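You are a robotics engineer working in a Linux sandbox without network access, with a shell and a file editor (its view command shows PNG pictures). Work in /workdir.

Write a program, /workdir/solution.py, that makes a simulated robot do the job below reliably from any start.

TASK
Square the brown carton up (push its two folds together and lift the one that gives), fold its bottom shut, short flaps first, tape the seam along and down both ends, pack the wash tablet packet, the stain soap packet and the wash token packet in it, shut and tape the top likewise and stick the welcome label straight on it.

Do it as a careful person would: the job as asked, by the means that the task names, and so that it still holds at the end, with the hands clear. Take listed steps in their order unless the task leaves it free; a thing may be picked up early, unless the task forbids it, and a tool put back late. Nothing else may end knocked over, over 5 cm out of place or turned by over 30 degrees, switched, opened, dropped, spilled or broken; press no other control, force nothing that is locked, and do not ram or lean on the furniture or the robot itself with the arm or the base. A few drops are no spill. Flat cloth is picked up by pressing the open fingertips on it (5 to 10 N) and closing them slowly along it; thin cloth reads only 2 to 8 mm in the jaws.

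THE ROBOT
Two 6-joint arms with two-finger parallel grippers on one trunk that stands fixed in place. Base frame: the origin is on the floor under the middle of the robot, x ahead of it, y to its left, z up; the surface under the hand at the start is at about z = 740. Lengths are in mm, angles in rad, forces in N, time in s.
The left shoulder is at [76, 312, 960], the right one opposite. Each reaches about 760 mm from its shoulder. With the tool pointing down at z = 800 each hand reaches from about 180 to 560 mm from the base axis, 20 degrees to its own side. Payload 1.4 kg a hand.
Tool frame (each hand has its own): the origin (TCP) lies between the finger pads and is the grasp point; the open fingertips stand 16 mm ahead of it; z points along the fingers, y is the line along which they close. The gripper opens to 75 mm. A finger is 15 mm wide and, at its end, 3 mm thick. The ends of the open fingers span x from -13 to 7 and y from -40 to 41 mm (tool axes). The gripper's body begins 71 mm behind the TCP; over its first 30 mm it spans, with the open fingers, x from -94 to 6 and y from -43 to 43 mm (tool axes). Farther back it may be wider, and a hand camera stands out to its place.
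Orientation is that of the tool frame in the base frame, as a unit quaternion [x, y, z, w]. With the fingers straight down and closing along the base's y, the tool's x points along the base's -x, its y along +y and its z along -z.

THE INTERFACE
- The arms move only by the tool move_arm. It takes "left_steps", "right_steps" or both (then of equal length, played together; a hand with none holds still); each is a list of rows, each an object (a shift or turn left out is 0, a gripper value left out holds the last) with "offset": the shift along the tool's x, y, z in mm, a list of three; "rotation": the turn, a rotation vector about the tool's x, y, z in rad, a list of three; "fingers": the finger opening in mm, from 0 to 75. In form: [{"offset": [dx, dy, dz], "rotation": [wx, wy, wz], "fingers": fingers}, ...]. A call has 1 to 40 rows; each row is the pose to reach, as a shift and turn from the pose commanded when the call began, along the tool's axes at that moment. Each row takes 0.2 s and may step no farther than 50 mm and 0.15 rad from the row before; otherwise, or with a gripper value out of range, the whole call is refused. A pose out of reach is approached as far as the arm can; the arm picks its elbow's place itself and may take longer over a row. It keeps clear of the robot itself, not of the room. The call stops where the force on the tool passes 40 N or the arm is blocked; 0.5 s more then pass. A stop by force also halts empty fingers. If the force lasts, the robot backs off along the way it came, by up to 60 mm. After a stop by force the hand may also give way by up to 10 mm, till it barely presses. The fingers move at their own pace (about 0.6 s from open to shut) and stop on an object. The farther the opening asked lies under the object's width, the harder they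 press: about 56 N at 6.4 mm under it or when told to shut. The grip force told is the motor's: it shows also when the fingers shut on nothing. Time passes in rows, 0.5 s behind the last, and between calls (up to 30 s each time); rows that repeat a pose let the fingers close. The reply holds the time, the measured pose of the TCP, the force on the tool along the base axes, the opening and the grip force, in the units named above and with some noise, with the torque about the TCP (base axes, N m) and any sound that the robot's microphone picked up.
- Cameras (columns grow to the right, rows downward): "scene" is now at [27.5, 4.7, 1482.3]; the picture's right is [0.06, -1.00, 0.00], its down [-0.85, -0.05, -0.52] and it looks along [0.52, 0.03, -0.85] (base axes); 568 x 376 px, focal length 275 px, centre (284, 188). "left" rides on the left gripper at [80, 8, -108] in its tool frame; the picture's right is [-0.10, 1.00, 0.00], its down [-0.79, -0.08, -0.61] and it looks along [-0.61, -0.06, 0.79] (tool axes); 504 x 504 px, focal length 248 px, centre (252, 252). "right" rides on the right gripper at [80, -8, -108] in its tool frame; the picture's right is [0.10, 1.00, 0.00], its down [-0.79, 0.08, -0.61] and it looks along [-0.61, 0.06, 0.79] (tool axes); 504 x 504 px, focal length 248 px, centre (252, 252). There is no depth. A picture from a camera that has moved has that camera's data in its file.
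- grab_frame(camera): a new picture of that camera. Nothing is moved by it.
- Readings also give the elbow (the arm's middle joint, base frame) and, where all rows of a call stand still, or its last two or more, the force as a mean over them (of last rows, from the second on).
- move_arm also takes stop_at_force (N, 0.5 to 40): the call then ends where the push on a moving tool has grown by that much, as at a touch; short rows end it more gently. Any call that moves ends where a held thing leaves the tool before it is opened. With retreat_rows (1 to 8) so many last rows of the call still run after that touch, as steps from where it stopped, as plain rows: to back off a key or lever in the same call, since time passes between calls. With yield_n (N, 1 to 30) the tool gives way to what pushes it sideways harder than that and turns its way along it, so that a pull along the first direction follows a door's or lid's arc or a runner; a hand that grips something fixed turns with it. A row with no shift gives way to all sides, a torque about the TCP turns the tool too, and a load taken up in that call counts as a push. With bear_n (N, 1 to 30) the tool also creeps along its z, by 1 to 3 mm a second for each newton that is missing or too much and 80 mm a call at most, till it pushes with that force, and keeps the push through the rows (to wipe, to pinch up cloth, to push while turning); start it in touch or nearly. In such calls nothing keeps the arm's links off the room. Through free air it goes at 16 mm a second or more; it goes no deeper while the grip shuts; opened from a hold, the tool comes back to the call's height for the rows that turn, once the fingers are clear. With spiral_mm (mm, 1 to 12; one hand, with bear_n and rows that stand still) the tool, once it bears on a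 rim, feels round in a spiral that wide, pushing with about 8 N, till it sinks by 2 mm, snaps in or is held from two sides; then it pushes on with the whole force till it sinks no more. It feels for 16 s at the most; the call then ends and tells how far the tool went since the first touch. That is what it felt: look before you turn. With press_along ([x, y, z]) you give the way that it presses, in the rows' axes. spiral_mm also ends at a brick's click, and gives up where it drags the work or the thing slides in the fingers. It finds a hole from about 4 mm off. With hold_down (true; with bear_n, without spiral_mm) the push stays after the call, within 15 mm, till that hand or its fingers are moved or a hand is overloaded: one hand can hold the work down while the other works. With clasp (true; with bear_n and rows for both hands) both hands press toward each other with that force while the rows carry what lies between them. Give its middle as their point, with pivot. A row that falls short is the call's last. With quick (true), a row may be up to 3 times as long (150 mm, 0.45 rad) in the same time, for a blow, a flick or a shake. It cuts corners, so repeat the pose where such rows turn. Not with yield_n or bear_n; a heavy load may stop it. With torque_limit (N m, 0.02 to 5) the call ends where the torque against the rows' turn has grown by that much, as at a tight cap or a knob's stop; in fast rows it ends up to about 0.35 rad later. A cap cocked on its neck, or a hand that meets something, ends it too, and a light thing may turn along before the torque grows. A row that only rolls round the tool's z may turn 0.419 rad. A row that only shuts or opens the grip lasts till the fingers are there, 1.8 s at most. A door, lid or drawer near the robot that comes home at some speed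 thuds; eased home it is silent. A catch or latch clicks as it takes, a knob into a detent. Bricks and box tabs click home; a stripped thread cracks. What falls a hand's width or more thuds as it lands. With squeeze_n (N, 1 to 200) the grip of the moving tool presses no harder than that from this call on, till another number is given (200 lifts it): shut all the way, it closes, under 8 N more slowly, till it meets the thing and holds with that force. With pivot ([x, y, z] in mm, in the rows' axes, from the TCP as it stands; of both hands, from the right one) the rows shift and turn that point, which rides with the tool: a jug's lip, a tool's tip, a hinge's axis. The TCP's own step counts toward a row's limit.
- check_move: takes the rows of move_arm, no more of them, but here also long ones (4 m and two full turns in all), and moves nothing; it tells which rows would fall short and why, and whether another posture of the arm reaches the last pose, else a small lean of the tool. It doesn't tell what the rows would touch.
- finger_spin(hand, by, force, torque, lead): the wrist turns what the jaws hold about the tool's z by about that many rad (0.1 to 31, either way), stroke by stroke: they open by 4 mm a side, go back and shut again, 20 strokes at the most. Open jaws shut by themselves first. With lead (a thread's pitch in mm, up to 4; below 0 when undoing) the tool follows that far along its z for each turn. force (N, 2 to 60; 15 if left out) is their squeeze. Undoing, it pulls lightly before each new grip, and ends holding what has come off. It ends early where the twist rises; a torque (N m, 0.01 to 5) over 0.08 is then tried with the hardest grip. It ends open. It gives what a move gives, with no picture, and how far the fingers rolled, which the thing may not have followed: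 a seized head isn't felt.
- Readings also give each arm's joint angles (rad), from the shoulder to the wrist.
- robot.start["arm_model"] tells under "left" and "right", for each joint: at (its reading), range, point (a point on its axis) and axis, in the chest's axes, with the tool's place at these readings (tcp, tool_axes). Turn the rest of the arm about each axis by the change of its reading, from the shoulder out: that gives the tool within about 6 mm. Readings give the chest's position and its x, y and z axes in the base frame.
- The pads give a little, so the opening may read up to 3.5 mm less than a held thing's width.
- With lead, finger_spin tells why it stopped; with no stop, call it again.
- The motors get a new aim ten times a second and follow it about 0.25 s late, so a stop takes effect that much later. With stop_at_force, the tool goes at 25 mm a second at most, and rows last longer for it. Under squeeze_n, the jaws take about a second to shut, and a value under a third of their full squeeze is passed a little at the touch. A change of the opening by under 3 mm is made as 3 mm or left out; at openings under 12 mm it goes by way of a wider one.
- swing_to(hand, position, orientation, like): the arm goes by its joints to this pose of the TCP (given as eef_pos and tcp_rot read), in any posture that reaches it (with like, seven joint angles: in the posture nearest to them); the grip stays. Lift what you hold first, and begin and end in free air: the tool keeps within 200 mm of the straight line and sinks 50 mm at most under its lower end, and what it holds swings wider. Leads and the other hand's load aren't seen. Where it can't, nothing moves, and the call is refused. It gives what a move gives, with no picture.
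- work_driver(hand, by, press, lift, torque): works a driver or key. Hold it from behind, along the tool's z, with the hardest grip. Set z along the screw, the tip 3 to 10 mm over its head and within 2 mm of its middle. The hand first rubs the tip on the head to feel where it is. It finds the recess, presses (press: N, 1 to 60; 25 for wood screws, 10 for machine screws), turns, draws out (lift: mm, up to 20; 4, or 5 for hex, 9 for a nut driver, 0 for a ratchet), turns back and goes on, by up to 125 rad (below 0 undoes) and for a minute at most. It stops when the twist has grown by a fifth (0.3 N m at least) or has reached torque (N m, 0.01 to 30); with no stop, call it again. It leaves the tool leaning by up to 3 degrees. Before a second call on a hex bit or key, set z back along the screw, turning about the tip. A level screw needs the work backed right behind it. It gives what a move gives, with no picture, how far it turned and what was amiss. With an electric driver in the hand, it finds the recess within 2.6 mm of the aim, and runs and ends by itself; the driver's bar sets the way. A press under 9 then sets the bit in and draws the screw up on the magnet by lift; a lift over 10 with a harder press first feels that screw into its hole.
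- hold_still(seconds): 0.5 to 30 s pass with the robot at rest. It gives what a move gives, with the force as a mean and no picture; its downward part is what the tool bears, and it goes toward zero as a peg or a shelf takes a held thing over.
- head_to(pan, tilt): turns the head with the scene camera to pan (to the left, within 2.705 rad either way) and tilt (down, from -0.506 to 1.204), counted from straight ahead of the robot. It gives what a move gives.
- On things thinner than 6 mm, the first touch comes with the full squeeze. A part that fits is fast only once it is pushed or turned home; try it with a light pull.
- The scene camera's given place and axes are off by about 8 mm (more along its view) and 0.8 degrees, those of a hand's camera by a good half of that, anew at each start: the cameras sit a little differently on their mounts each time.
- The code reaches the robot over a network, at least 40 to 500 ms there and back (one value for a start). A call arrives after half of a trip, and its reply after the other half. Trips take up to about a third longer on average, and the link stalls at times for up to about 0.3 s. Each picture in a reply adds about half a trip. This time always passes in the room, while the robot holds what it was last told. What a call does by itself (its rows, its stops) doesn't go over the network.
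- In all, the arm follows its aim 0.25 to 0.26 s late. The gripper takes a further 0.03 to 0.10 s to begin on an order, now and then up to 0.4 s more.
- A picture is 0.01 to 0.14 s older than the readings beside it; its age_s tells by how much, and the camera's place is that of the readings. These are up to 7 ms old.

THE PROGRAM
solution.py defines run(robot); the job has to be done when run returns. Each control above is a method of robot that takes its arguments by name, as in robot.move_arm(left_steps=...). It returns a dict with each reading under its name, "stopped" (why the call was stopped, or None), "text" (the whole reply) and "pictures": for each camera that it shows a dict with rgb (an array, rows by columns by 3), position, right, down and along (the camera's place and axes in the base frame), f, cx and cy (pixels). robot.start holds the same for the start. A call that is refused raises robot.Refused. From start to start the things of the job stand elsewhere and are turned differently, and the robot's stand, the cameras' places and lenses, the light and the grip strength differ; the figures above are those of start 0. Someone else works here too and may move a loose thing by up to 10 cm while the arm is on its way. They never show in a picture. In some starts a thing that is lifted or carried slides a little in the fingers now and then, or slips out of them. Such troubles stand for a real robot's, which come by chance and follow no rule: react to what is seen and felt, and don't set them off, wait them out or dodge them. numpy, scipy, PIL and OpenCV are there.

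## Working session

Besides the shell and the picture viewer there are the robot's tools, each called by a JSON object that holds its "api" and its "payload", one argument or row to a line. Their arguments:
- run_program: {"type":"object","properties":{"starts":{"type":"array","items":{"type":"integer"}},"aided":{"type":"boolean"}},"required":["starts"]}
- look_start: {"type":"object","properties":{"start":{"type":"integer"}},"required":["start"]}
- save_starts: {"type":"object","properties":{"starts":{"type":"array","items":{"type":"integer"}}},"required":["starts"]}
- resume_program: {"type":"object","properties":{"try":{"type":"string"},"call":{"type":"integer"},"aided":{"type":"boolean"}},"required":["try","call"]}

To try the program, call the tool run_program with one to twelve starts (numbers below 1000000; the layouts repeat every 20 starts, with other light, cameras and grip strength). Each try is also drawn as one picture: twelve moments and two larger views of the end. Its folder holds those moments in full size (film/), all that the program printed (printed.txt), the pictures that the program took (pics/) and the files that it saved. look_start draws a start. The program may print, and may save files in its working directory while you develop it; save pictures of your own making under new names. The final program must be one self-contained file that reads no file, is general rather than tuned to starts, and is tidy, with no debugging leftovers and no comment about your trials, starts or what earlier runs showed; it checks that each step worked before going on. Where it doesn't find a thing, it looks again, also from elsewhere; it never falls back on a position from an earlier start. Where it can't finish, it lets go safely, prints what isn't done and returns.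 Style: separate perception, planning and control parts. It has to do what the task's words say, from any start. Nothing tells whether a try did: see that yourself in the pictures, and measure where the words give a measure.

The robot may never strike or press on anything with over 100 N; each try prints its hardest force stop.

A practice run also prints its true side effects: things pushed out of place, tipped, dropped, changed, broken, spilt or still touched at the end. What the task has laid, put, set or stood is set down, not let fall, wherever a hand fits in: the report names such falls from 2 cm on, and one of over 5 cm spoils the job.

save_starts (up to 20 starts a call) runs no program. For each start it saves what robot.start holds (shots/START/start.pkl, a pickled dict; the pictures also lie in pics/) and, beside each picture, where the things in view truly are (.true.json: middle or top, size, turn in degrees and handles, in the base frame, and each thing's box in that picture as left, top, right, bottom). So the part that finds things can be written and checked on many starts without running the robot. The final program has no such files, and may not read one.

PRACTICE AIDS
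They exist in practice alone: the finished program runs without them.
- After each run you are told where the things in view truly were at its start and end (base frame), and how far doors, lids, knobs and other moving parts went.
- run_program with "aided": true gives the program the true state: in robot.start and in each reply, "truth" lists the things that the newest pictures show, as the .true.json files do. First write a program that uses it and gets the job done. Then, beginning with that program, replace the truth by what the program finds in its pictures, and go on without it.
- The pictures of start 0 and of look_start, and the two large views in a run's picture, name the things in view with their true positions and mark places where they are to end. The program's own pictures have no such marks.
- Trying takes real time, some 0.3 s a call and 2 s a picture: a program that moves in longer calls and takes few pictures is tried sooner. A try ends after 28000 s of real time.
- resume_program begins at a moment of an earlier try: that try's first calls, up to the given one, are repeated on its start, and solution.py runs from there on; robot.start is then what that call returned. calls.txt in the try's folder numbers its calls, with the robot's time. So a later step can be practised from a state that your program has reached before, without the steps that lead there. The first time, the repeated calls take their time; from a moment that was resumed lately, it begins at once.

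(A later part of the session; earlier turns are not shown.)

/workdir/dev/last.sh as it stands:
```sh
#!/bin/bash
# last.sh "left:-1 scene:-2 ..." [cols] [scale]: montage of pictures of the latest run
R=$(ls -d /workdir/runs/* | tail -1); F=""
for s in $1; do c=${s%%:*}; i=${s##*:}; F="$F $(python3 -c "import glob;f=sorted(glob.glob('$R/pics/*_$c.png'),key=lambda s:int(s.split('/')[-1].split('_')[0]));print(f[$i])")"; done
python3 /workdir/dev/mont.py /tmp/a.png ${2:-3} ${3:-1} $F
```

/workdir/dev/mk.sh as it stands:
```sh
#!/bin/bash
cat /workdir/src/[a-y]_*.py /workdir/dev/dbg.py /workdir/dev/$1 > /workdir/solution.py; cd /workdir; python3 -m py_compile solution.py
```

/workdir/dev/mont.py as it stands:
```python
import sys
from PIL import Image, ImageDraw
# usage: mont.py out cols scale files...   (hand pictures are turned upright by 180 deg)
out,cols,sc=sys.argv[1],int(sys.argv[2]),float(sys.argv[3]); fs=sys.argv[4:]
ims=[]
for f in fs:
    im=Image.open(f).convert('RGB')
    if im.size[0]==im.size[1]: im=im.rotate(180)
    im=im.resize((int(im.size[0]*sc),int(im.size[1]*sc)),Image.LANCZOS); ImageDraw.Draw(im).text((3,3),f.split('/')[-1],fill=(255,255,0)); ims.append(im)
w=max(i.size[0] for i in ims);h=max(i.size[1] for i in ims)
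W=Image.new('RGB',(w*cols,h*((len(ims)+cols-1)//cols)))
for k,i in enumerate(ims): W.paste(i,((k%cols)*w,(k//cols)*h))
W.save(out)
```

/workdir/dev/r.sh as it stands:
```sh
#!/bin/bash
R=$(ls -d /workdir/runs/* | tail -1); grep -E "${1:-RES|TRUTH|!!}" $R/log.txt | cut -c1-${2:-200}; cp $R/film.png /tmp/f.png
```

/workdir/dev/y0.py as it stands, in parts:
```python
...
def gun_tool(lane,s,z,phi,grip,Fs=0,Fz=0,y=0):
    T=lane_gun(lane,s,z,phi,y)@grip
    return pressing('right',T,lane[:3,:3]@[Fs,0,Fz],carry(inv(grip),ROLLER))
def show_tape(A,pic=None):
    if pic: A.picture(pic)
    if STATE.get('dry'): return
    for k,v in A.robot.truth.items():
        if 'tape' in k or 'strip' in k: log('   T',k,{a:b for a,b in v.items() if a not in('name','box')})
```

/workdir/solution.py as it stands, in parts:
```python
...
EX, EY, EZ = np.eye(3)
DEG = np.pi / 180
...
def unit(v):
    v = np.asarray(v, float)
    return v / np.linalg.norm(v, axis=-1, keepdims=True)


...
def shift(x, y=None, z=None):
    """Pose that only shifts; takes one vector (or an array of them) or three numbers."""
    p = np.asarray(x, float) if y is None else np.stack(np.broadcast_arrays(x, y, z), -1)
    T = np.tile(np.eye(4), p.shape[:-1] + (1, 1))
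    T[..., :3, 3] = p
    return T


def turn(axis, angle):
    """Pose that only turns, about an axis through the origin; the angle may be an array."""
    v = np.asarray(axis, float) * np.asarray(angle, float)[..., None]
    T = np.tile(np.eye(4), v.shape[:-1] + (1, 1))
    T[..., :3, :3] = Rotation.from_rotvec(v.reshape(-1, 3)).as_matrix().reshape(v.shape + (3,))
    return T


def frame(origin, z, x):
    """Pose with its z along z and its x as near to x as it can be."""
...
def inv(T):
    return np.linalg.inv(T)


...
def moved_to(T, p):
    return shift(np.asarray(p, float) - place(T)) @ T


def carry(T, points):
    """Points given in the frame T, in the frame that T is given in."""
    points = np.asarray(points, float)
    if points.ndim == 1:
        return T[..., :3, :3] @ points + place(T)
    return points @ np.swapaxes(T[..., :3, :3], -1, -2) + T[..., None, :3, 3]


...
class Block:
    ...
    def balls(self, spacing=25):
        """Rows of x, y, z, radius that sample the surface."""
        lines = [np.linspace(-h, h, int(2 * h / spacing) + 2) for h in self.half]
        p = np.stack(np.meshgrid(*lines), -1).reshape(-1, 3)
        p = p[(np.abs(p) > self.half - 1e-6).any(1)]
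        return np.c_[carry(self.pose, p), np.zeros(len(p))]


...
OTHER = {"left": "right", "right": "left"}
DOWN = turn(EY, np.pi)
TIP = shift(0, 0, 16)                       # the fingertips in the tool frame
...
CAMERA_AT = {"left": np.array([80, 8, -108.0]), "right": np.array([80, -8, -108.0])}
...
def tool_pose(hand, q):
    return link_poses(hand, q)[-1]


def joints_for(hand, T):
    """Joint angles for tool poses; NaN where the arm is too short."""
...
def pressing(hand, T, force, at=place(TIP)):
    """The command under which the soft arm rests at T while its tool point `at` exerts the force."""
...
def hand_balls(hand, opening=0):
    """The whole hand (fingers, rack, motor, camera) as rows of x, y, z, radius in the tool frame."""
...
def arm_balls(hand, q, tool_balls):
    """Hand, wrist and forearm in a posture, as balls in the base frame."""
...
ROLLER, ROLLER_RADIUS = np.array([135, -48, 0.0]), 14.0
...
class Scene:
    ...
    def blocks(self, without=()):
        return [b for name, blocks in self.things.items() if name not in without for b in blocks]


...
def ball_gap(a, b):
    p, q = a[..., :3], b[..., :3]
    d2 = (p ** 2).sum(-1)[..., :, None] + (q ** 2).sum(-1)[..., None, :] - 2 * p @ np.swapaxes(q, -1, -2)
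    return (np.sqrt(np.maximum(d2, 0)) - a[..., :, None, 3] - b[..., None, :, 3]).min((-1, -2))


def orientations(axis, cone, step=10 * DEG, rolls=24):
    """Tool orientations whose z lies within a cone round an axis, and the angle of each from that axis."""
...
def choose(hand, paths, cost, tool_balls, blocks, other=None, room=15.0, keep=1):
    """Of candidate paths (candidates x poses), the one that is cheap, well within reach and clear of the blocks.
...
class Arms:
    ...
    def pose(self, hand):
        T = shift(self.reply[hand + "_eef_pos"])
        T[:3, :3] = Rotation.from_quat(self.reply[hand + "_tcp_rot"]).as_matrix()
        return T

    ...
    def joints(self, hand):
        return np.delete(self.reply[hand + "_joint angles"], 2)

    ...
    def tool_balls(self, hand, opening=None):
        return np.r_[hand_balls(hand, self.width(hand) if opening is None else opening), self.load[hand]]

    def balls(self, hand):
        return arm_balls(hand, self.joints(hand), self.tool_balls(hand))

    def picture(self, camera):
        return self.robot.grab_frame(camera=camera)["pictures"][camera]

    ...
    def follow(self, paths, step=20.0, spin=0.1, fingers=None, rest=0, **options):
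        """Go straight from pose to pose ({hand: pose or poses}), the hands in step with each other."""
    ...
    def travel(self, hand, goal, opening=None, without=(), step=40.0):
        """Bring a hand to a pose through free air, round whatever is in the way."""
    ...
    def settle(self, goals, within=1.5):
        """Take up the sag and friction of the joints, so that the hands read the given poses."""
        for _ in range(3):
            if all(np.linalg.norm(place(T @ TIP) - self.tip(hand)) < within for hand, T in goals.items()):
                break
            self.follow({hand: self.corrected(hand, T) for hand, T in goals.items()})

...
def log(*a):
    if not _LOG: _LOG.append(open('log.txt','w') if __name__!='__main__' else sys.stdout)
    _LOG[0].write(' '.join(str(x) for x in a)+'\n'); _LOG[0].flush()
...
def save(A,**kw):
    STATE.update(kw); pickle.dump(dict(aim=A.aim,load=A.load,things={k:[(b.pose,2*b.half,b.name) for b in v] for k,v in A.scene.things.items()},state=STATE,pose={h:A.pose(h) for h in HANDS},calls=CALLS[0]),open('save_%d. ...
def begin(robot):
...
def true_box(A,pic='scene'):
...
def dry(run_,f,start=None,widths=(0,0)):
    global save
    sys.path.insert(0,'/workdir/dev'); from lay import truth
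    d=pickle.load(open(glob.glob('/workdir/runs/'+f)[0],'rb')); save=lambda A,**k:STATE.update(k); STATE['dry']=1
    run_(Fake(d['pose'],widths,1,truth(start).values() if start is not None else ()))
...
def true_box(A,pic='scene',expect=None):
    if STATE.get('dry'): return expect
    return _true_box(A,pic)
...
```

{"api": "resume_program", "payload": {
  "try": "040_start8",
  "call": 173,
  "aided": true
}}

```text
start 8: the program ran to its end; ended at 310 s after 14 calls; force stops 0; side effects: wc carton back bottom is still touched; wc carton front bottom is still touched; wc gun is still touched; picture: runs/041_start8/film.png
truly, at the start (base frame, mm): brown carton middle [476.0, 97.0, 742.0], turned -90.0 degrees; wash tablet packet middle [575.0, 414.0, 758.0], turned -31.0 degrees; brown carton inside top [431.0, 97.0, 818.0], turned -90.0 degrees; stain soap packet middle [348.0, 355.0, 755.0], turned 94.0 degrees; wash token packet middle [683.0, 122.0, 755.0], turned -36.0 degrees; welcome label middle [590.0, -235.0, 815.0], turned -90.0 degrees; brown carton back bottom flap middle [387.0, -53.0, 751.0], turned to 0.0 degrees (shut 90.0, open 0.0); brown carton left bottom flap middle [391.0, 132.0, 748.0], turned to 0.0 degrees (shut 90.0, open 0.0); brown carton left wall middle [476.0, 132.0, 748.0], turned to 2.0 degrees (shut 90.0, open 0.0); brown carton front bottom flap middle [387.0, 97.0, 742.0], turned to 0.0 degrees (shut 90.0, open 0.0); brown carton back wall middle [476.0, -53.0, 751.0], turned to 178.0 degrees (shut 90.0, open 0.0); brown carton left top flap middle [561.0, 132.0, 748.0], turned to 0.0 degrees (shut 90.0, open 0.0); brown carton front top flap middle [565.0, 97.0, 742.0], turned to 0.0 degrees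 (shut 90.0, open 0.0); brown carton back top flap middle [564.0, -53.0, 751.0], turned to 0.0 degrees (shut 90.0, open 0.0)
truly, at the end (base frame, mm): brown carton middle [400.0, 96.0, 866.0], turned 179.0 degrees; wash tablet packet middle [575.0, 414.0, 758.0], turned -31.0 degrees; brown carton inside top [398.0, 19.0, 911.0], turned 179.0 degrees; stain soap packet middle [334.0, 328.0, 755.0], turned 95.0 degrees; welcome label middle [590.0, -235.0, 815.0], turned -90.0 degrees; brown carton right bottom flap middle [321.0, 20.0, 913.0], turned to 90.9 degrees (shut 90.0, open 0.0); brown carton right wall middle [283.0, 22.0, 866.0], turned to 87.4 degrees (shut 90.0, open 0.0); red tape gun middle [600.0, 11.0, 1079.0], turned -80.0 degrees; brown carton front bottom flap middle [399.0, 58.0, 920.0], turned to 85.0 degrees (shut 90.0, open 0.0); brown carton back bottom flap middle [391.0, -19.0, 917.0], turned to 90.3 degrees (shut 90.0, open 0.0); brown carton back wall middle [390.0, -57.0, 866.0], turned to 92.6 degrees (shut 90.0, open 0.0); brown carton right top flap middle [283.0, 22.0, 782.0], turned to -0.0 degrees (shut 90.0, open 0.0); brown carton front top flap middle [400.0, 96.0, 778.0], turned to 0.2 degrees (shut 90.0, open 0.0); leaflet middle [834.0, 100.0, 873.0], turned -90.0 degrees; label feeder middle [616.0, -235.0, 777.0], turned -90.0 degrees
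truly, parts that move: brown carton back bottom flap turns from 90 (shut) to 0 (open) degrees: 0 at the start, 0 to 90.3 on the way, 90.3 at the end; brown carton left bottom flap turns from 90 (shut) to 0 (open) degrees: 0 at the start, 0 to 93.3 on the way, 93.3 at the end; brown carton left wall turns from 90 (shut) to 0 (open) degrees: 2 at the start, 2 to 87.6 on the way, 87.4 at the end; brown carton front bottom flap turns from 90 (shut) to 0 (open) degrees: 0 at the start, 0 to 90.4 on the way, 85 at the end; brown carton back wall turns from 90 (shut) to 0 (open) degrees: 178 at the start, 92.4 to 178 on the way, 92.6 at the end; brown carton left top flap turns from 90 (shut) to 0 (open) degrees: 0 at the start, 0 to 0 on the way, 0 at the end; brown carton front top flap turns from 90 (shut) to 0 (open) degrees: 0 at the start, 0 to 5.7 on the way, 0.2 at the end; brown carton back top flap turns from 90 (shut) to 0 (open) degrees: 0 at the start, -1.7 to 2.4 on the way, 1.6 at the end
```

```bash
cd /workdir/dev; ./r.sh . 220; ./last.sh "left:0 left:1 left:-1 scene:-1" 2 1.2
```

```text
resumed /workdir/runs/040_start8/save_173.pkl
   #174 t291 l [316  19 995] lag [1 1 1] F [-2  3 -2] w 70.0 m0.28 
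   #176 t293 l [318  15 958] lag [ 3 -3  5] F [ 0 -2  2] w 70.0 m0.44 
BOX [395.4  16.9 866.4] yaw 179.1 Z [  -0.    0. -100.] W 87 BB=60 FB=53 LB=93 RB=91 
   #177 t296 l [316  20 933] lag [12 -9 20] F [ 2 -1  6] w 49.6 m0.52 
BOX [394.9  20.5 866.5] yaw 178.6 Z [  -0.   -0. -100.] W 87 BB=85 FB=76 FT=1 LB=93 RB=91 
   #178 t297 l [315  20 925] lag [ 19 -15  37] F [ 0 -1 16] w 49.6 m0.55 
BOX [394.9  20.4 866.5] yaw 178.7 Z [  -0.   -0. -100.] W 87 BB=90 FB=84 FT=1 LB=93 RB=91 
   #180 t299 l [316  20 925] lag [ 19 -14  42] F [-1  1 18] w 49.3 m0.56 
BOX [394.9  20.3 866.5] yaw 178.7 Z [  -0.   -0. -100.] W 87 BB=90 FB=85 LB=93 RB=91 
   #181 t300 l [315  19 924] lag [ 19 -14  46] F [ 0  1 20] w 49.3 m0.57 
BOX [394.9  20.  866.5] yaw 178.7 Z [  -0.    0. -100.] W 87 BB=90 BT=1 FB=85 LB=93 RB=91 
   #182 t306 r [ 587   35 1112] lag [  1  -1 -21] F [ 1 -1 -4] w 21.8 m0.14 
   #183 t308 r [ 587   37 1128] lag [  4   0 -27] F [-6 -2 -6] w 21.8 m0.12 
   #184 t309 r [ 586   36 1130] lag [  5   0 -30] F [ 4  1 -4] w 21.8 m0.12 
   #185 t310 r [ 586   36 1132] lag [  5   0 -32] F [ 8  3 -2] w 21.8 m0.12 
want [ 603.4   13.7 1083.6]
   T red tape gun {'centre': [600.0, 11.0, 1079.0], 'size': [307.0, 125.0, 58.0], 'yaw': -80.0, 'tilt': 89, 'foot_top_z': [925.0, 1233.0], 'handles': [[582.0, 13.0, 1172.0]]}
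   T red tape gun {'centre': [600.0, 11.0, 1079.0], 'size': [307.0, 125.0, 58.0], 'yaw': -80.0, 'tilt': 89, 'foot_top_z': [925.0, 1233.0], 'handles': [[582.0, 13.0, 1172.0]]}
SAVED at call 187 041_start8
```

View /tmp/a.png

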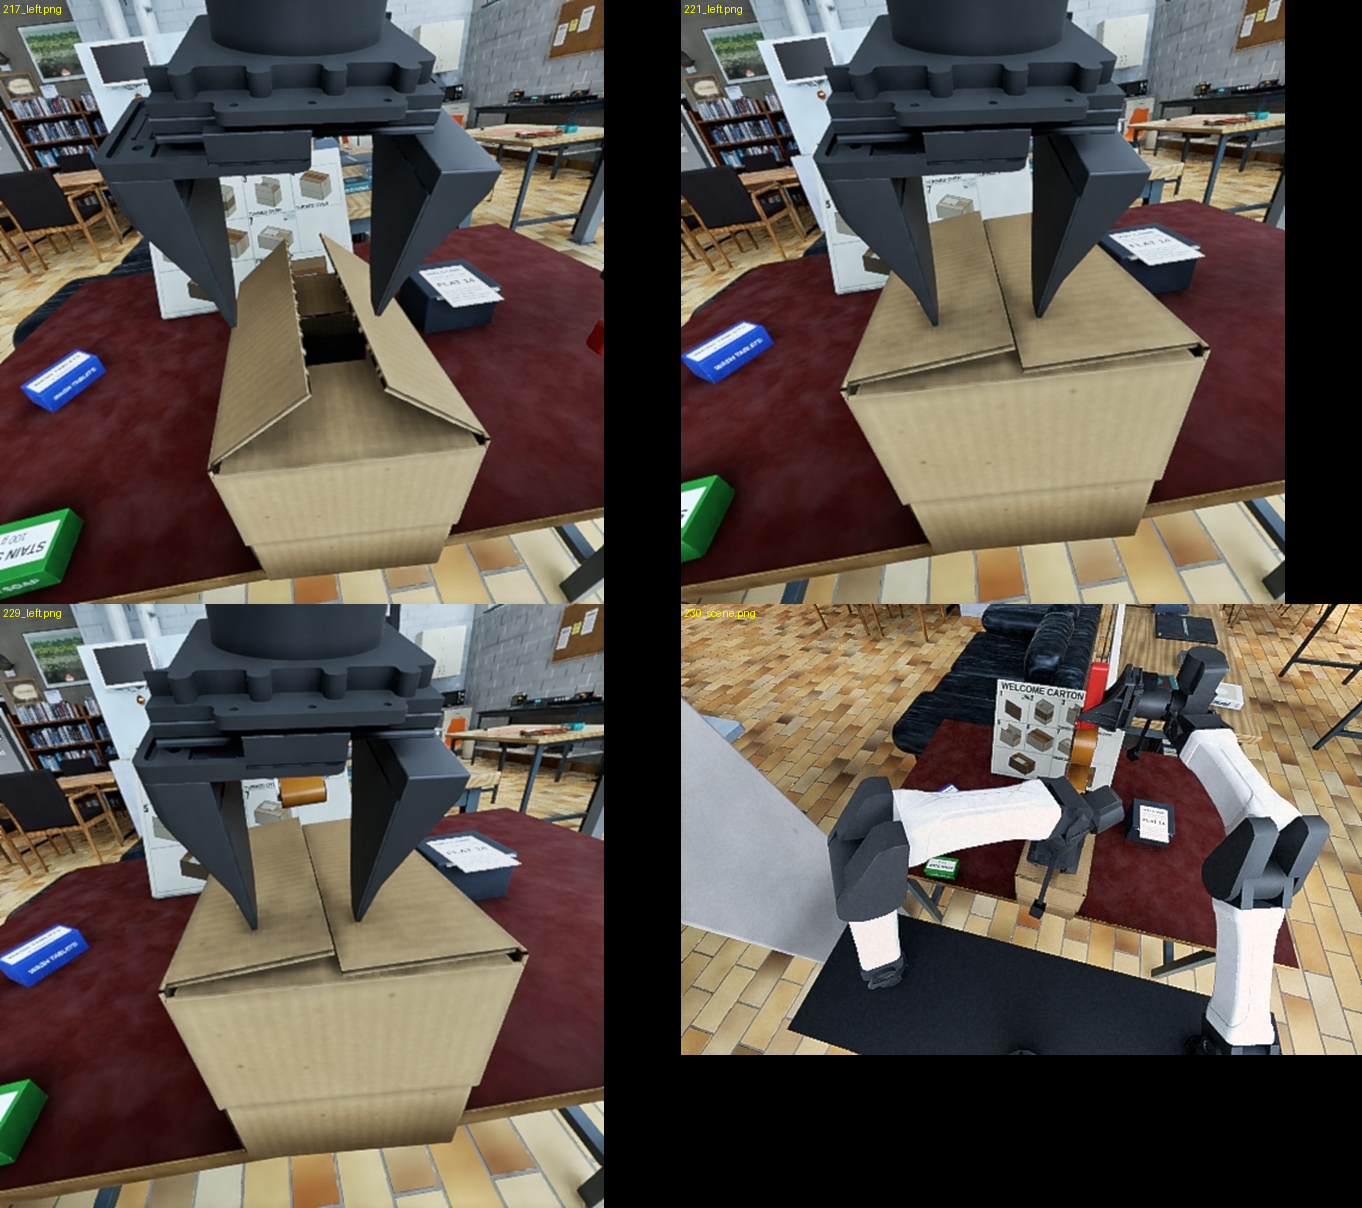

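```bash
cd /workdir/dev; cp y0.py x6.py; cat >> x6.py <<'E'
def run(robot):
    A=begin(robot); grip=STATE['grip']; lane=shift(3,8,4)@STATE['lane']
    def go(K,step=6):
        A.follow({'right':[gun_tool(lane,s,z,p,grip,Fs,Fz) for s,z,p,Fs,Fz in K]},step)
        log('roller',carry(inv(lane)@A.pose('right')@inv(grip),ROLLER)); true_box(A,None)
    T=gun_tool(lane,-150,-50,95,grip); A.follow({'right':T},10); A.settle({'right':T}); grip0=grip
    sag=joints_for('right',A.aim['right'])-joints_for('right',T); log('sag',sag/DEG)
    def go(K,step=6):
        P=np.array([gun_tool(lane,s,z,p,grip,Fs,Fz) for s,z,p,Fs,Fz in K]); A.follow({'right':tool_pose('right',joints_for('right',P)+sag)},step)
        log('roller',carry(inv(lane)@A.pose('right')@inv(grip),ROLLER)); true_box(A,None)
    go([(-127,-50,95,0,0)]); go([(-127,-50,95,4,0)]); show_tape(A,'scene')
    go([(-127,-25,95,4,2)]); show_tape(A)
    go([(-127,0,95,4,2)]); show_tape(A)
    go([(-123,10,90,3,-1),(-113,14,80,2,-4)]); show_tape(A,'left')
    go([(-80,14,75,2,-6)]); show_tape(A,'left')
    go([(-50,14,75,2,-6)]); show_tape(A,'left'); show_tape(A,'scene')
    save(A,sag=sag)
if __name__=='__main__': dry(run,'041*/save_187.pkl',8,(50,22))
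E
./mk.sh x6.py; cd /tmp; python3 /workdir/solution.py
```

```text
resumed /workdir/runs/041_start8/save_187.pkl
   #188 t4 r [ 587   41 1022] lag [ -7  -3 -33] F [0 0 0] w 22 m0.27 
   #189 t5 r [ 595   44 1054] lag [ -3  -2 -33] F [0 0 0] w 22 m0.22 
sag [ 0.1  0.7 -5.9 -0.2 -0.7 -1.4]
   #190 t6 r [ 575   45 1057] lag [ -3  -2 -31] F [0 0 0] w 22 m0.29 
roller [-130.1   -1.2  -47.8]
   #191 t8 r [ 548   51 1042] lag [ -5  -2 -28] F [0 0 0] w 22 m0.22 
roller [-72.4   3.  -50.2]
   #193 t10 r [ 550   52 1080] lag [ -1  -1 -28] F [0 0 0] w 22 m0.22 
roller [-78.5   0.8 -14.2]
   #194 t12 r [ 550   52 1106] lag [  2   0 -28] F [0 0 0] w 22 m0.21 
roller [-79.5   0.7  11.8]
   #195 t14 r [ 505   52 1099] lag [  1   0 -23] F [0 0 0] w 22 m0.30 
roller [-73.2   2.4  -6.9]
   #197 t16 r [ 453   53 1089] lag [  0   0 -17] F [0 0 0] w 22 m0.35 
roller [-24.3   7.  -16.9]
   #199 t18 r [ 423   54 1093] lag [  0   1 -13] F [0 0 0] w 22 m0.38 
roller [  5.2   7.2 -12.3]
```

{"api": "resume_program", "payload": {
  "try": "041_start8",
  "call": 187,
  "aided": true
}}

```text
start 8: the program ran to its end; ended at 333 s after 16 calls; force stops 0; side effects: wc carton back bottom is still touched; wc carton front bottom is still touched; wc gun is still touched; picture: runs/042_start8/film.png
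truly, at the start (base frame, mm): brown carton middle [476.0, 97.0, 742.0], turned -90.0 degrees; wash tablet packet middle [575.0, 414.0, 758.0], turned -31.0 degrees; brown carton inside top [431.0, 97.0, 818.0], turned -90.0 degrees; stain soap packet middle [348.0, 355.0, 755.0], turned 94.0 degrees; wash token packet middle [683.0, 122.0, 755.0], turned -36.0 degrees; welcome label middle [590.0, -235.0, 815.0], turned -90.0 degrees; brown carton back bottom flap middle [387.0, -53.0, 751.0], turned to 0.0 degrees (shut 90.0, open 0.0); brown carton left bottom flap middle [391.0, 132.0, 748.0], turned to 0.0 degrees (shut 90.0, open 0.0); brown carton left wall middle [476.0, 132.0, 748.0], turned to 2.0 degrees (shut 90.0, open 0.0); brown carton front bottom flap middle [387.0, 97.0, 742.0], turned to 0.0 degrees (shut 90.0, open 0.0); brown carton back wall middle [476.0, -53.0, 751.0], turned to 178.0 degrees (shut 90.0, open 0.0); brown carton left top flap middle [561.0, 132.0, 748.0], turned to 0.0 degrees (shut 90.0, open 0.0); brown carton front top flap middle [565.0, 97.0, 742.0], turned to 0.0 degrees (shut 90.0, open 0.0); brown carton back top flap middle [564.0, -53.0, 751.0], turned to 0.0 degrees (shut 90.0, open 0.0)
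truly, at the end (base frame, mm): brown carton middle [392.0, 94.0, 873.0], turned 178.0 degrees; wash tablet packet middle [575.0, 414.0, 758.0], turned -31.0 degrees; brown carton inside top [387.0, 18.0, 917.0], turned 178.0 degrees; stain soap packet middle [334.0, 328.0, 755.0], turned 95.0 degrees; welcome label middle [590.0, -235.0, 815.0], turned -90.0 degrees; brown carton right bottom flap middle [310.0, 19.0, 914.0], turned to 91.0 degrees (shut 90.0, open 0.0); red tape gun middle [493.0, 5.0, 1087.0], turned -6.0 degrees; brown carton right wall middle [275.0, 21.0, 865.0], turned to 87.8 degrees (shut 90.0, open 0.0); brown carton front bottom flap middle [387.0, 56.0, 926.0], turned to 86.0 degrees (shut 90.0, open 0.0); brown carton back bottom flap middle [379.0, -21.0, 923.0], turned to 90.4 degrees (shut 90.0, open 0.0); brown carton back wall middle [381.0, -59.0, 872.0], turned to 92.2 degrees (shut 90.0, open 0.0); brown carton right top flap middle [281.0, 21.0, 781.0], turned to -0.0 degrees (shut 90.0, open 0.0); brown carton front top flap middle [398.0, 95.0, 784.0], turned to -0.6 degrees (shut 90.0, open 0.0); label feeder middle [616.0, -235.0, 777.0], turned -90.0 degrees
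truly, parts that move: brown carton back bottom flap turns from 90 (shut) to 0 (open) degrees: 0 at the start, 0 to 90.4 on the way, 90.4 at the end; brown carton left bottom flap turns from 90 (shut) to 0 (open) degrees: 0 at the start, 0 to 93.3 on the way, 93.3 at the end; brown carton left wall turns from 90 (shut) to 0 (open) degrees: 2 at the start, 2 to 2 on the way, 2 at the end; brown carton front bottom flap turns from 90 (shut) to 0 (open) degrees: 0 at the start, 0 to 86 on the way, 86 at the end; brown carton back wall turns from 90 (shut) to 0 (open) degrees: 178 at the start, 92.2 to 178 on the way, 92.2 at the end; brown carton left top flap turns from 90 (shut) to 0 (open) degrees: 0 at the start, 0 to 0 on the way, 0 at the end; brown carton front top flap turns from 90 (shut) to 0 (open) degrees: 0 at the start, -0.6 to 1.1 on the way, -0.6 at the end; brown carton back top flap turns from 90 (shut) to 0 (open) degrees: 0 at the start, 0 to 2.5 on the way, 2.5 at the end
```

```bash
cd /workdir/dev; ./r.sh . 220; ./last.sh "left:0 left:1 left:-1 scene:-1" 2 1.2
```

```text
resumed /workdir/runs/041_start8/save_187.pkl
   #188 t313 r [ 594   42 1035] lag [ -1  -1 -20] F [-1  0 -4] w 21.8 m0.23 
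   #189 t314 r [ 596   44 1043] lag [  1  -2 -31] F [ 3  0 -5] w 21.8 m0.22 
   #190 t315 r [ 596   44 1053] lag [  3  -1 -33] F [ 0 -1 -5] w 21.8 m0.22 
   #191 t316 r [ 595   43 1055] lag [  3  -1 -32] F [ 4  0 -5] w 21.8 m0.22 
sag [ 0.1 -2.  -1.1 -2.1 -0.5 -1.2]
   #192 t318 r [ 571   43 1059] lag [  2  -2 -28] F [ 3  1 -3] w 21.8 m0.28 
roller [-128.3    1.   -45.6]
BOX [394.8  19.6 866.5] yaw 178.8 Z [  -0.   -0. -100.] W 87 BB=90 BT=2 FB=85 RB=91 
   #193 t320 r [ 568   44 1061] lag [24 -7 -8] F [ 5  0 -3] w 21.8 m0.28  rip
roller [-124.6   -0.3  -43.2]
BOX [394.8  19.3 866.5] yaw 178.7 Z [   0.   -0. -100.] W 87 BB=90 BT=2 FB=85 RB=91 
   T red tape gun {'centre': [581.0, 18.0, 1008.0], 'size': [307.0, 125.0, 58.0], 'yaw': -173.0, 'tilt': 90, 'foot_top_z': [851.0, 1165.0], 'handles': [[570.0, 19.0, 1102.0]]}
   #195 t322 r [ 567   44 1089] lag [ 25  -7 -18] F [ 4 -1 -5] w 21.8 m0.28  rip
roller [-124.5   -0.3  -15.8]
BOX [394.8  19.2 866.4] yaw 178.7 Z [   0.    0. -100.] W 87 BB=90 BT=2 FB=85 RB=91 
   T red tape gun {'centre': [580.0, 18.0, 1035.0], 'size': [307.0, 125.0, 58.0], 'yaw': -174.0, 'tilt': 90, 'foot_top_z': [878.0, 1192.0], 'handles': [[568.0, 18.0, 1130.0]]}
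   #196 t324 r [ 566   43 1115] lag [ 25  -7 -18] F [ 2 -1 -6] w 21.8 m0.24 
roller [-120.8    0.4   11.1]
BOX [394.8  19.2 866.4] yaw 178.7 Z [   0.    0. -100.] W 87 BB=90 BT=2 FB=85 RB=91 
   T red tape gun {'centre': [578.0, 18.0, 1061.0], 'size': [307.0, 125.0, 58.0], 'yaw': -175.0, 'tilt': 90, 'foot_top_z': [904.0, 1219.0], 'handles': [[567.0, 18.0, 1156.0]]}
   #197 t326 r [ 515   42 1118] lag [23 -6  0] F [ 7  0 -2] w 21.8 m0.35 
roller [-118.3    4.8    8. ]
BOX [394.8  19.1 866.4] yaw 178.7 Z [   0.    0. -100.] W 87 BB=90 BT=2 FB=85 RB=91 
   T red tape gun {'centre': [539.0, 15.0, 1071.0], 'size': [307.0, 125.0, 58.0], 'yaw': -8.0, 'tilt': 89, 'foot_top_z': [907.0, 1234.0], 'handles': [[504.0, 18.0, 1159.0]]}
   #199 t330 r [ 482   38 1116] lag [42 -9 16] F [ 9  1 -2] w 21.8 m0.45 
roller [-111.8   11.7    8.3]
BOX [394.   17.6 867.3] yaw 178.3 Z [   1.    0. -100.] W 88 BB=90 BT=2 FB=86 RB=91 
   T red tape gun {'centre': [513.0, 9.0, 1074.0], 'size': [307.0, 125.0, 58.0], 'yaw': -8.0, 'tilt': 89, 'foot_top_z': [908.0, 1240.0], 'handles': [[465.0, 15.0, 1156.0]]}
   #201 t332 r [ 460   35 1126] lag [ 50 -13  27] F [ 9 -1 -1] w 21.8 m0.50  rip
roller [-98.1  13.5  19.9]
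BOX [386.5  17.6 872.7] yaw 178.2 Z [   7.   -0. -100.] W 88 BB=90 BT=2 FB=86 RB=91 
   T red tape gun {'centre': [493.0, 5.0, 1087.0], 'size': [307.0, 125.0, 58.0], 'yaw': -6.0, 'tilt': 91, 'foot_top_z': [921.0, 1253.0], 'handles': [[440.0, 11.0, 1166.0]]}
   T red tape gun {'centre': [493.0, 5.0, 1087.0], 'size': [307.0, 125.0, 58.0], 'yaw': -6.0, 'tilt': 91, 'foot_top_z': [921.0, 1253.0], 'handles': [[440.0, 11.0, 1166.0]]}
SAVED at call 203 042_start8
```

View /tmp/a.png

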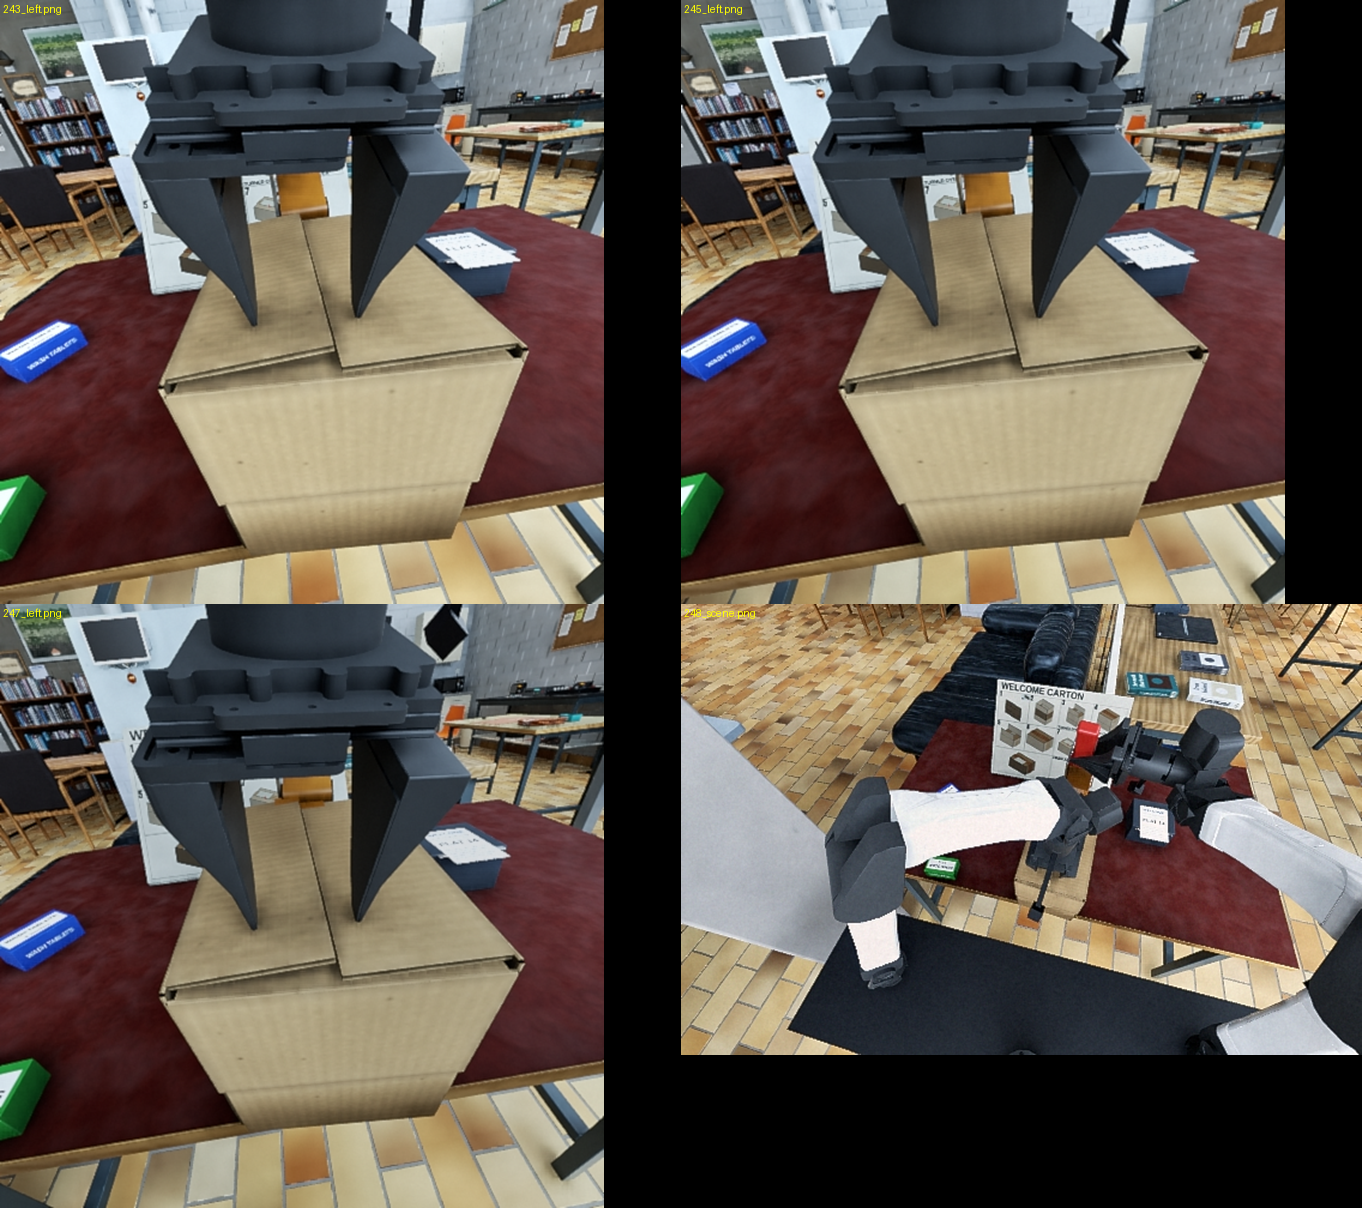

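```bash
cd /workdir/dev; cat >> y0.py <<'E'
def roller_at(A,lane,grip): return carry(inv(lane)@A.pose('right')@inv(grip),ROLLER)
def stroke(A,lane,grip,sag,s,z,phi,Fs=0,Fz=0,y=0,step=6):
    P=gun_tool(lane,s,z,phi,grip,Fs,Fz,y); A.follow({'right':tool_pose('right',joints_for('right',P)+sag)},step)
    G=inv(lane)@A.pose('right')@inv(grip); log('roller',carry(G,ROLLER),'phi %.0f'%(np.arctan2(-G[2,0],-G[0,0])/DEG),'cmd',s,z,phi,Fs,Fz); true_box(A,None)
E
cp y0.py x6.py; cat >> x6.py <<'E'
def run(robot):
    A=begin(robot); grip=STATE['grip']; lane=shift(3,8,4)@STATE['lane']; sag=np.array([.1,-2,-1.1,-2.1,-.5,-1.2])*DEG
    A.aim['right']=A.pose('right')
    hold=lambda s,z,F=0:pressing('left',moved_to(STATE['lane']@turn(EY,20*DEG)@turn(EZ,np.pi)@DOWN,carry(STATE['lane'],[s,0,z]))@inv(TIP),[0,0,-F])
    go=lambda *a,**k:stroke(A,lane,grip,sag,*a,**k)
    T=gun_tool(lane,-150,-50,95,grip); A.follow({'right':T},10)
    go(-140,-50,95); go(-127,-50,95); go(-127,-50,95,3); go(-127,-20,95,3,2); go(-127,5,95,2,2); go(-124,18,90,1,2); go(-105,20,85,2,1); A.picture('left')
    go(-95,14,80,2,-3); go(-70,14,80,3,-5); go(-40,14,80,3,-5); A.picture('left'); save(A,sag=sag)
    A.follow({'left':hold(80,5,3)},5); true_box(A,None); A.follow({'left':hold(80,60)},8); true_box(A,'left'); save(A)
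    go(0,14,75,3,-6); A.picture('left'); A.picture('scene')
if __name__=='__main__': dry(run,'041*/save_187.pkl',8,(50,22))
E
sed -i '/A.aim\[.right.\]=A.pose/d' x6.py; ./mk.sh x6.py; cd /tmp; python3 /workdir/solution.py | grep '!!'
```

```text
(no output)
```

{"api": "resume_program", "payload": {
  "try": "041_start8",
  "call": 187,
  "aided": true
}}

```text
start 8: the program ran to its end; ended at 338 s after 19 calls; force stops 0; side effects: wc carton back bottom is still touched; wc gun is still touched; picture: runs/043_start8/film.png
truly, at the start (base frame, mm): brown carton middle [476.0, 97.0, 742.0], turned -90.0 degrees; wash tablet packet middle [575.0, 414.0, 758.0], turned -31.0 degrees; brown carton inside top [431.0, 97.0, 818.0], turned -90.0 degrees; stain soap packet middle [348.0, 355.0, 755.0], turned 94.0 degrees; wash token packet middle [683.0, 122.0, 755.0], turned -36.0 degrees; welcome label middle [590.0, -235.0, 815.0], turned -90.0 degrees; brown carton back bottom flap middle [387.0, -53.0, 751.0], turned to 0.0 degrees (shut 90.0, open 0.0); brown carton left bottom flap middle [391.0, 132.0, 748.0], turned to 0.0 degrees (shut 90.0, open 0.0); brown carton left wall middle [476.0, 132.0, 748.0], turned to 2.0 degrees (shut 90.0, open 0.0); brown carton front bottom flap middle [387.0, 97.0, 742.0], turned to 0.0 degrees (shut 90.0, open 0.0); brown carton back wall middle [476.0, -53.0, 751.0], turned to 178.0 degrees (shut 90.0, open 0.0); brown carton left top flap middle [561.0, 132.0, 748.0], turned to 0.0 degrees (shut 90.0, open 0.0); brown carton front top flap middle [565.0, 97.0, 742.0], turned to 0.0 degrees (shut 90.0, open 0.0); brown carton back top flap middle [564.0, -53.0, 751.0], turned to 0.0 degrees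 (shut 90.0, open 0.0)
truly, at the end (base frame, mm): brown carton middle [400.0, 94.0, 866.0], turned 179.0 degrees; wash tablet packet middle [575.0, 414.0, 758.0], turned -31.0 degrees; brown carton inside top [398.0, 17.0, 911.0], turned 179.0 degrees; stain soap packet middle [334.0, 328.0, 755.0], turned 95.0 degrees; welcome label middle [590.0, -235.0, 815.0], turned -90.0 degrees; brown carton right bottom flap middle [321.0, 18.0, 913.0], turned to 90.9 degrees (shut 90.0, open 0.0); brown carton right wall middle [283.0, 20.0, 866.0], turned to 87.4 degrees (shut 90.0, open 0.0); red tape gun middle [435.0, 22.0, 1076.0], turned -15.0 degrees; brown carton front bottom flap middle [399.0, 56.0, 917.0], turned to 90.4 degrees (shut 90.0, open 0.0); brown carton back bottom flap middle [391.0, -21.0, 917.0], turned to 90.3 degrees (shut 90.0, open 0.0); brown carton back wall middle [390.0, -59.0, 866.0], turned to 92.6 degrees (shut 90.0, open 0.0); brown carton right top flap middle [283.0, 21.0, 782.0], turned to -0.0 degrees (shut 90.0, open 0.0); brown carton front top flap middle [400.0, 95.0, 778.0], turned to -1.1 degrees (shut 90.0, open 0.0); label feeder middle [616.0, -235.0, 777.0], turned -90.0 degrees
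truly, parts that move: brown carton back bottom flap turns from 90 (shut) to 0 (open) degrees: 0 at the start, 0 to 90.4 on the way, 90.3 at the end; brown carton left bottom flap turns from 90 (shut) to 0 (open) degrees: 0 at the start, 0 to 0 on the way, 0 at the end; brown carton left wall turns from 90 (shut) to 0 (open) degrees: 2 at the start, 2 to 2 on the way, 2 at the end; brown carton front bottom flap turns from 90 (shut) to 0 (open) degrees: 0 at the start, 0 to 90.4 on the way, 90.4 at the end; brown carton back wall turns from 90 (shut) to 0 (open) degrees: 178 at the start, 92.6 to 178 on the way, 92.6 at the end; brown carton left top flap turns from 90 (shut) to 0 (open) degrees: 0 at the start, 0 to 0 on the way, 0 at the end; brown carton front top flap turns from 90 (shut) to 0 (open) degrees: 0 at the start, -1.1 to 0.3 on the way, -1.1 at the end; brown carton back top flap turns from 90 (shut) to 0 (open) degrees: 0 at the start, 0 to 0 on the way, 0 at the end
```

```bash
cd /workdir/dev; ./r.sh . 220; ./last.sh "left:0 left:1 left:2 left:-1" 2 1.2
```

```text
resumed /workdir/runs/041_start8/save_187.pkl
   #188 t313 r [ 594   42 1035] lag [ -1  -1 -20] F [-1  0 -4] w 21.8 m0.23 
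   #189 t315 r [ 585   43 1056] lag [  2  -1 -31] F [ 4  0 -5] w 21.8 m0.27 
roller [-140.6    0.9  -48.5] phi 95 cmd -140 -50 95 0 0
BOX [394.8  19.6 866.4] yaw 178.8 Z [  -0.    0. -100.] W 87 BB=90 FB=85 RB=91 
   #190 t317 r [ 571   43 1059] lag [  2  -1 -27] F [ 4  0 -4] w 21.8 m0.28 
roller [-128.5    1.   -46. ] phi 94 cmd -127 -50 95 0 0
BOX [394.8  19.6 866.4] yaw 178.8 Z [  -0.    0. -100.] W 87 BB=90 FB=85 RB=91 
   #191 t318 r [ 569   44 1058] lag [ 18  -6 -14] F [-2 -2 -5] w 21.8 m0.27 
roller [-125.1    1.4  -46. ] phi 95 cmd -127 -50 95 3 0
BOX [394.8  19.3 866.3] yaw 178.7 Z [  -0.    0. -100.] W 87 BB=90 FB=85 RB=91 
   #192 t321 r [ 568   44 1093] lag [ 20  -5 -23] F [ 1  0 -4] w 21.8 m0.28 
roller [-125.2   -0.3  -12.4] phi 94 cmd -127 -20 95 3 2
BOX [394.8  19.3 866.3] yaw 178.7 Z [  -0.    0. -100.] W 87 BB=90 FB=85 RB=91 
   #193 t322 r [ 564   43 1123] lag [ 11  -4 -22] F [-1 -1 -4] w 21.8 m0.22 
roller [-119.3    2.1   19.1] phi 95 cmd -127 5 95 2 2
BOX [394.8  19.3 866.3] yaw 178.7 Z [  -0.    0. -100.] W 87 BB=90 FB=85 RB=91 
   #194 t324 r [ 542   45 1138] lag [  3   0 -28] F [ 2  1 -3] w 21.8 m0.27 
roller [-112.1    0.2   31.1] phi 91 cmd -124 18 90 1 2
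BOX [394.8  19.2 866.3] yaw 178.7 Z [  -0.    0. -100.] W 87 BB=90 FB=85 RB=91 
   #195 t326 r [ 502   47 1132] lag [  2  -1 -26] F [ 2 -1 -4] w 21.8 m0.29 
roller [-75.8   1.5  24.2] phi 89 cmd -105 20 85 2 1
BOX [394.8  19.2 866.3] yaw 178.7 Z [  -0.    0. -100.] W 87 BB=90 FB=85 RB=91 
   #197 t329 r [ 476   46 1125] lag [ 1 -2  1] F [3 0 0] w 21.8 m0.31  rip
roller [-65.7   2.1  15.9] phi 84 cmd -95 14 80 2 -3
BOX [394.8  18.3 866.4] yaw 178.7 Z [  -0.    0. -100.] W 87 BB=90 FB=90 RB=91 
   #198 t331 r [ 445   47 1124] lag [ 3 -2 18] F [1 0 3] w 21.8 m0.32  rip
roller [-30.2   3.1  15.2] phi 86 cmd -70 14 80 3 -5
BOX [394.7  17.7 866.3] yaw 178.6 Z [  -0.    0. -100.] W 87 BB=90 FB=90 FT=-1 RB=91 
   #199 t333 r [ 415   48 1124] lag [ 4 -1 18] F [3 0 4] w 21.8 m0.35  rip
roller [-1.4  2.4 15. ] phi 86 cmd -40 14 80 3 -5
BOX [394.8  17.7 866.3] yaw 178.7 Z [  -0.    0. -100.] W 87 BB=90 FB=90 FT=-1 RB=91 
SAVED at call 200 043_start8
   #201 t335 l [316  18 926] lag [ 5 -5 11] F [-2  2  8] w 49.6 m0.57 left hand out of reach, approached as far as the arm can
BOX [394.8  17.7 866.4] yaw 178.7 Z [  -0.    0. -100.] W 87 BB=90 FB=90 FT=-1 RB=91 
   #202 t336 l [316  18 926] lag [  1  -1 -52] F [-2  1  8] w 49.6 m0.57 left hand out of reach, approached as far as the arm can
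BOX [394.8  17.7 866.4] yaw 178.7 Z [  -0.    0. -100.] W 87 BB=90 FB=90 FT=-1 RB=91 
SAVED at call 203 043_start8
   #204 t338 r [ 416   47 1124] lag [63  0 30] F [1 0 3] w 21.8 m0.36 right hand out of reach, approached as far as the arm can
roller [-1.3  4.  15.2] phi 86 cmd 0 14 75 3 -6
BOX [394.8  17.7 866.4] yaw 178.7 Z [  -0.    0. -100.] W 87 BB=90 FB=90 FT=-1 RB=91 
```

View /tmp/a.png

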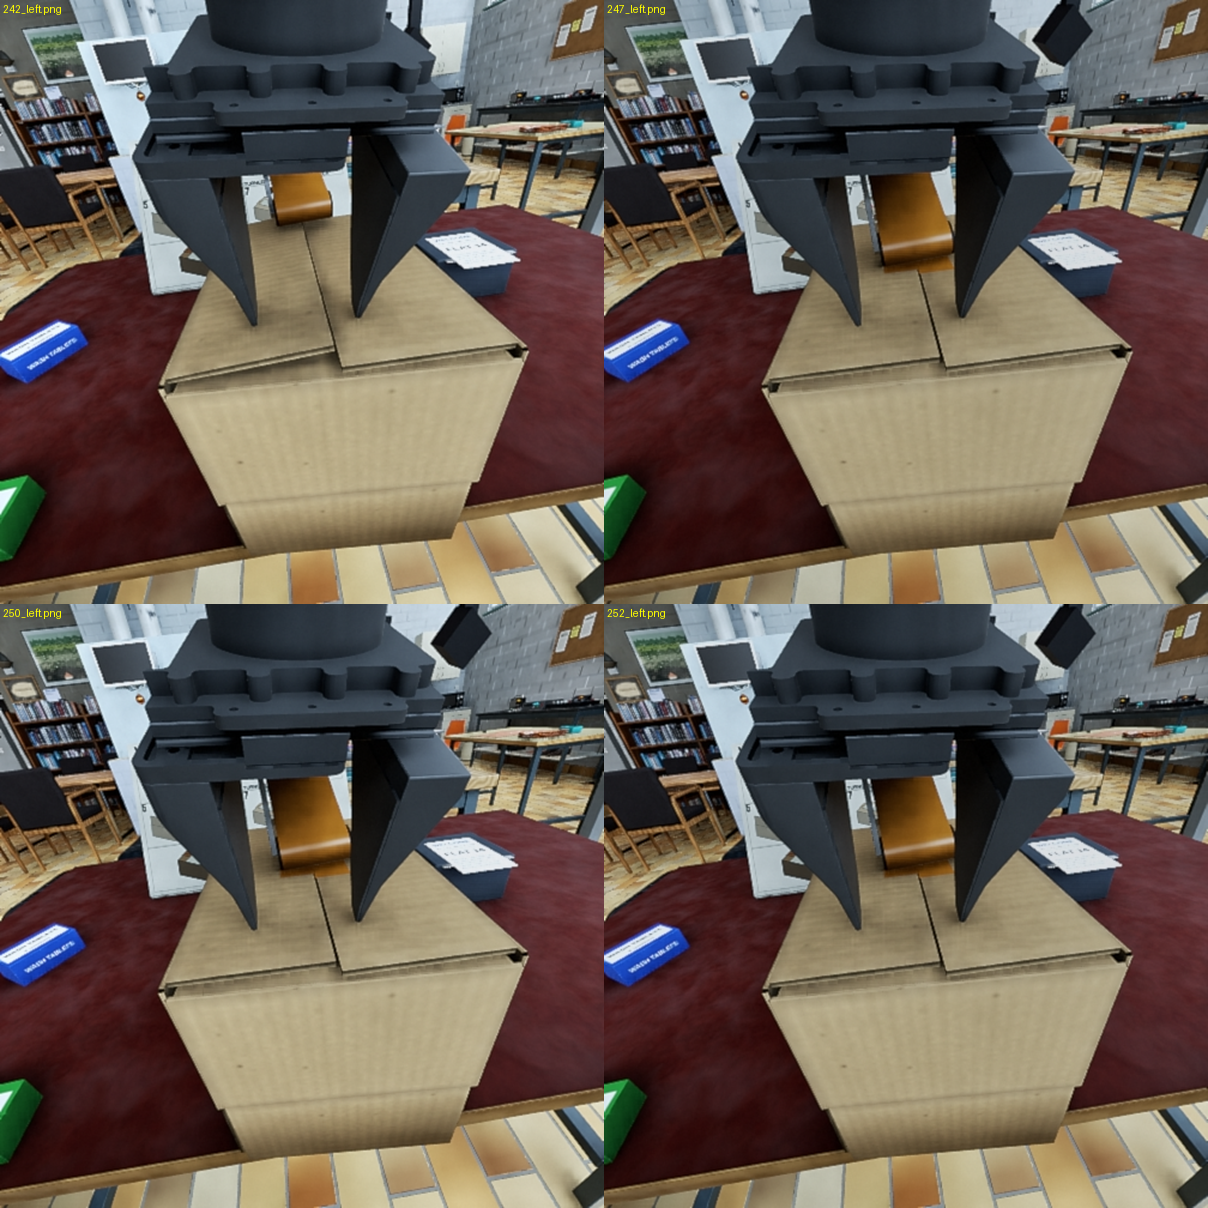

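```bash
cd /workdir/dev; cat >> y0.py <<'E'
CAM_ALONG={'left':unit([-.61,-.06,.79]),'right':unit([-.61,.06,.79])}
def look_pose(A,hand,target,frm,dist=260,cone=20,below=12,opening=0):
    """tool pose whose camera sees the target from about the direction frm"""
    R,t=orientations(-unit(frm),cone*DEG); a=carry(turn(EY,below*DEG),CAM_ALONG[hand]); a=unit(CAM_ALONG[hand]+np.tan(below*DEG)*np.array([-.79,0,-.61]))
    C=frame(CAMERA_AT[hand],a,EX); P=moved_to(R,np.asarray(target)-dist*R[:,:3,2])@inv(C)
    i,m,c=choose(hand,P[:,None],t+.3*(1-np.abs(P[:,2,0]*0+1))+.4*np.abs(P[:,2,1]),A.tool_balls(hand,opening),A.scene.blocks(),A.balls(OTHER[hand]),room=50); log('look',m,c)
    return P[i]
def look(A,hand,target,frm,opening=0,**k):
    A.travel(hand,look_pose(A,hand,target,frm,opening=opening,**k),opening); return A.picture(hand)
E
cp y0.py x6.py; cat >> x6.py <<'E'
def run(robot):
    A=begin(robot); grip=STATE['grip']; lane=shift(3,8,4)@STATE['lane']; sag=STATE['sag']
    log('gap',ball_gap(arm_balls('left',A.joints('left'),hand_balls('left',50)),arm_balls('right',A.joints('right'),hand_balls('right',22))))
    go=lambda *a,**k:stroke(A,lane,grip,sag,*a,**k)
    go(-50,14,80,0,-5)
    T=A.pose('left'); A.follow({'left':shift(-15,10,5)@T},6);A.follow({'left':shift(-60,60,50)@T},10); true_box(A,'left')
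    look(A,'left',carry(lane,[90,0,0]),[-.3,1,.35],dist=280); save(A)
    go(20,14,65,1,-6); go(70,14,50,1,-6); A.picture('left'); go(100,14,45,1,-6); A.picture('left'); save(A)
    go(135,14,45,1,0); A.picture('left'); go(165,14,45,1,0); A.picture('left'); A.picture('scene'); save(A)
if __name__=='__main__': dry(run,'043*/save_200.pkl',8,(50,22))
E
./mk.sh x6.py; cd /tmp; python3 /workdir/solution.py | grep -E '!!|gap|look|Err|Trou'
```

```text
gap -9.526435427508694
look 0.588240355123467 64.34114620676553
```

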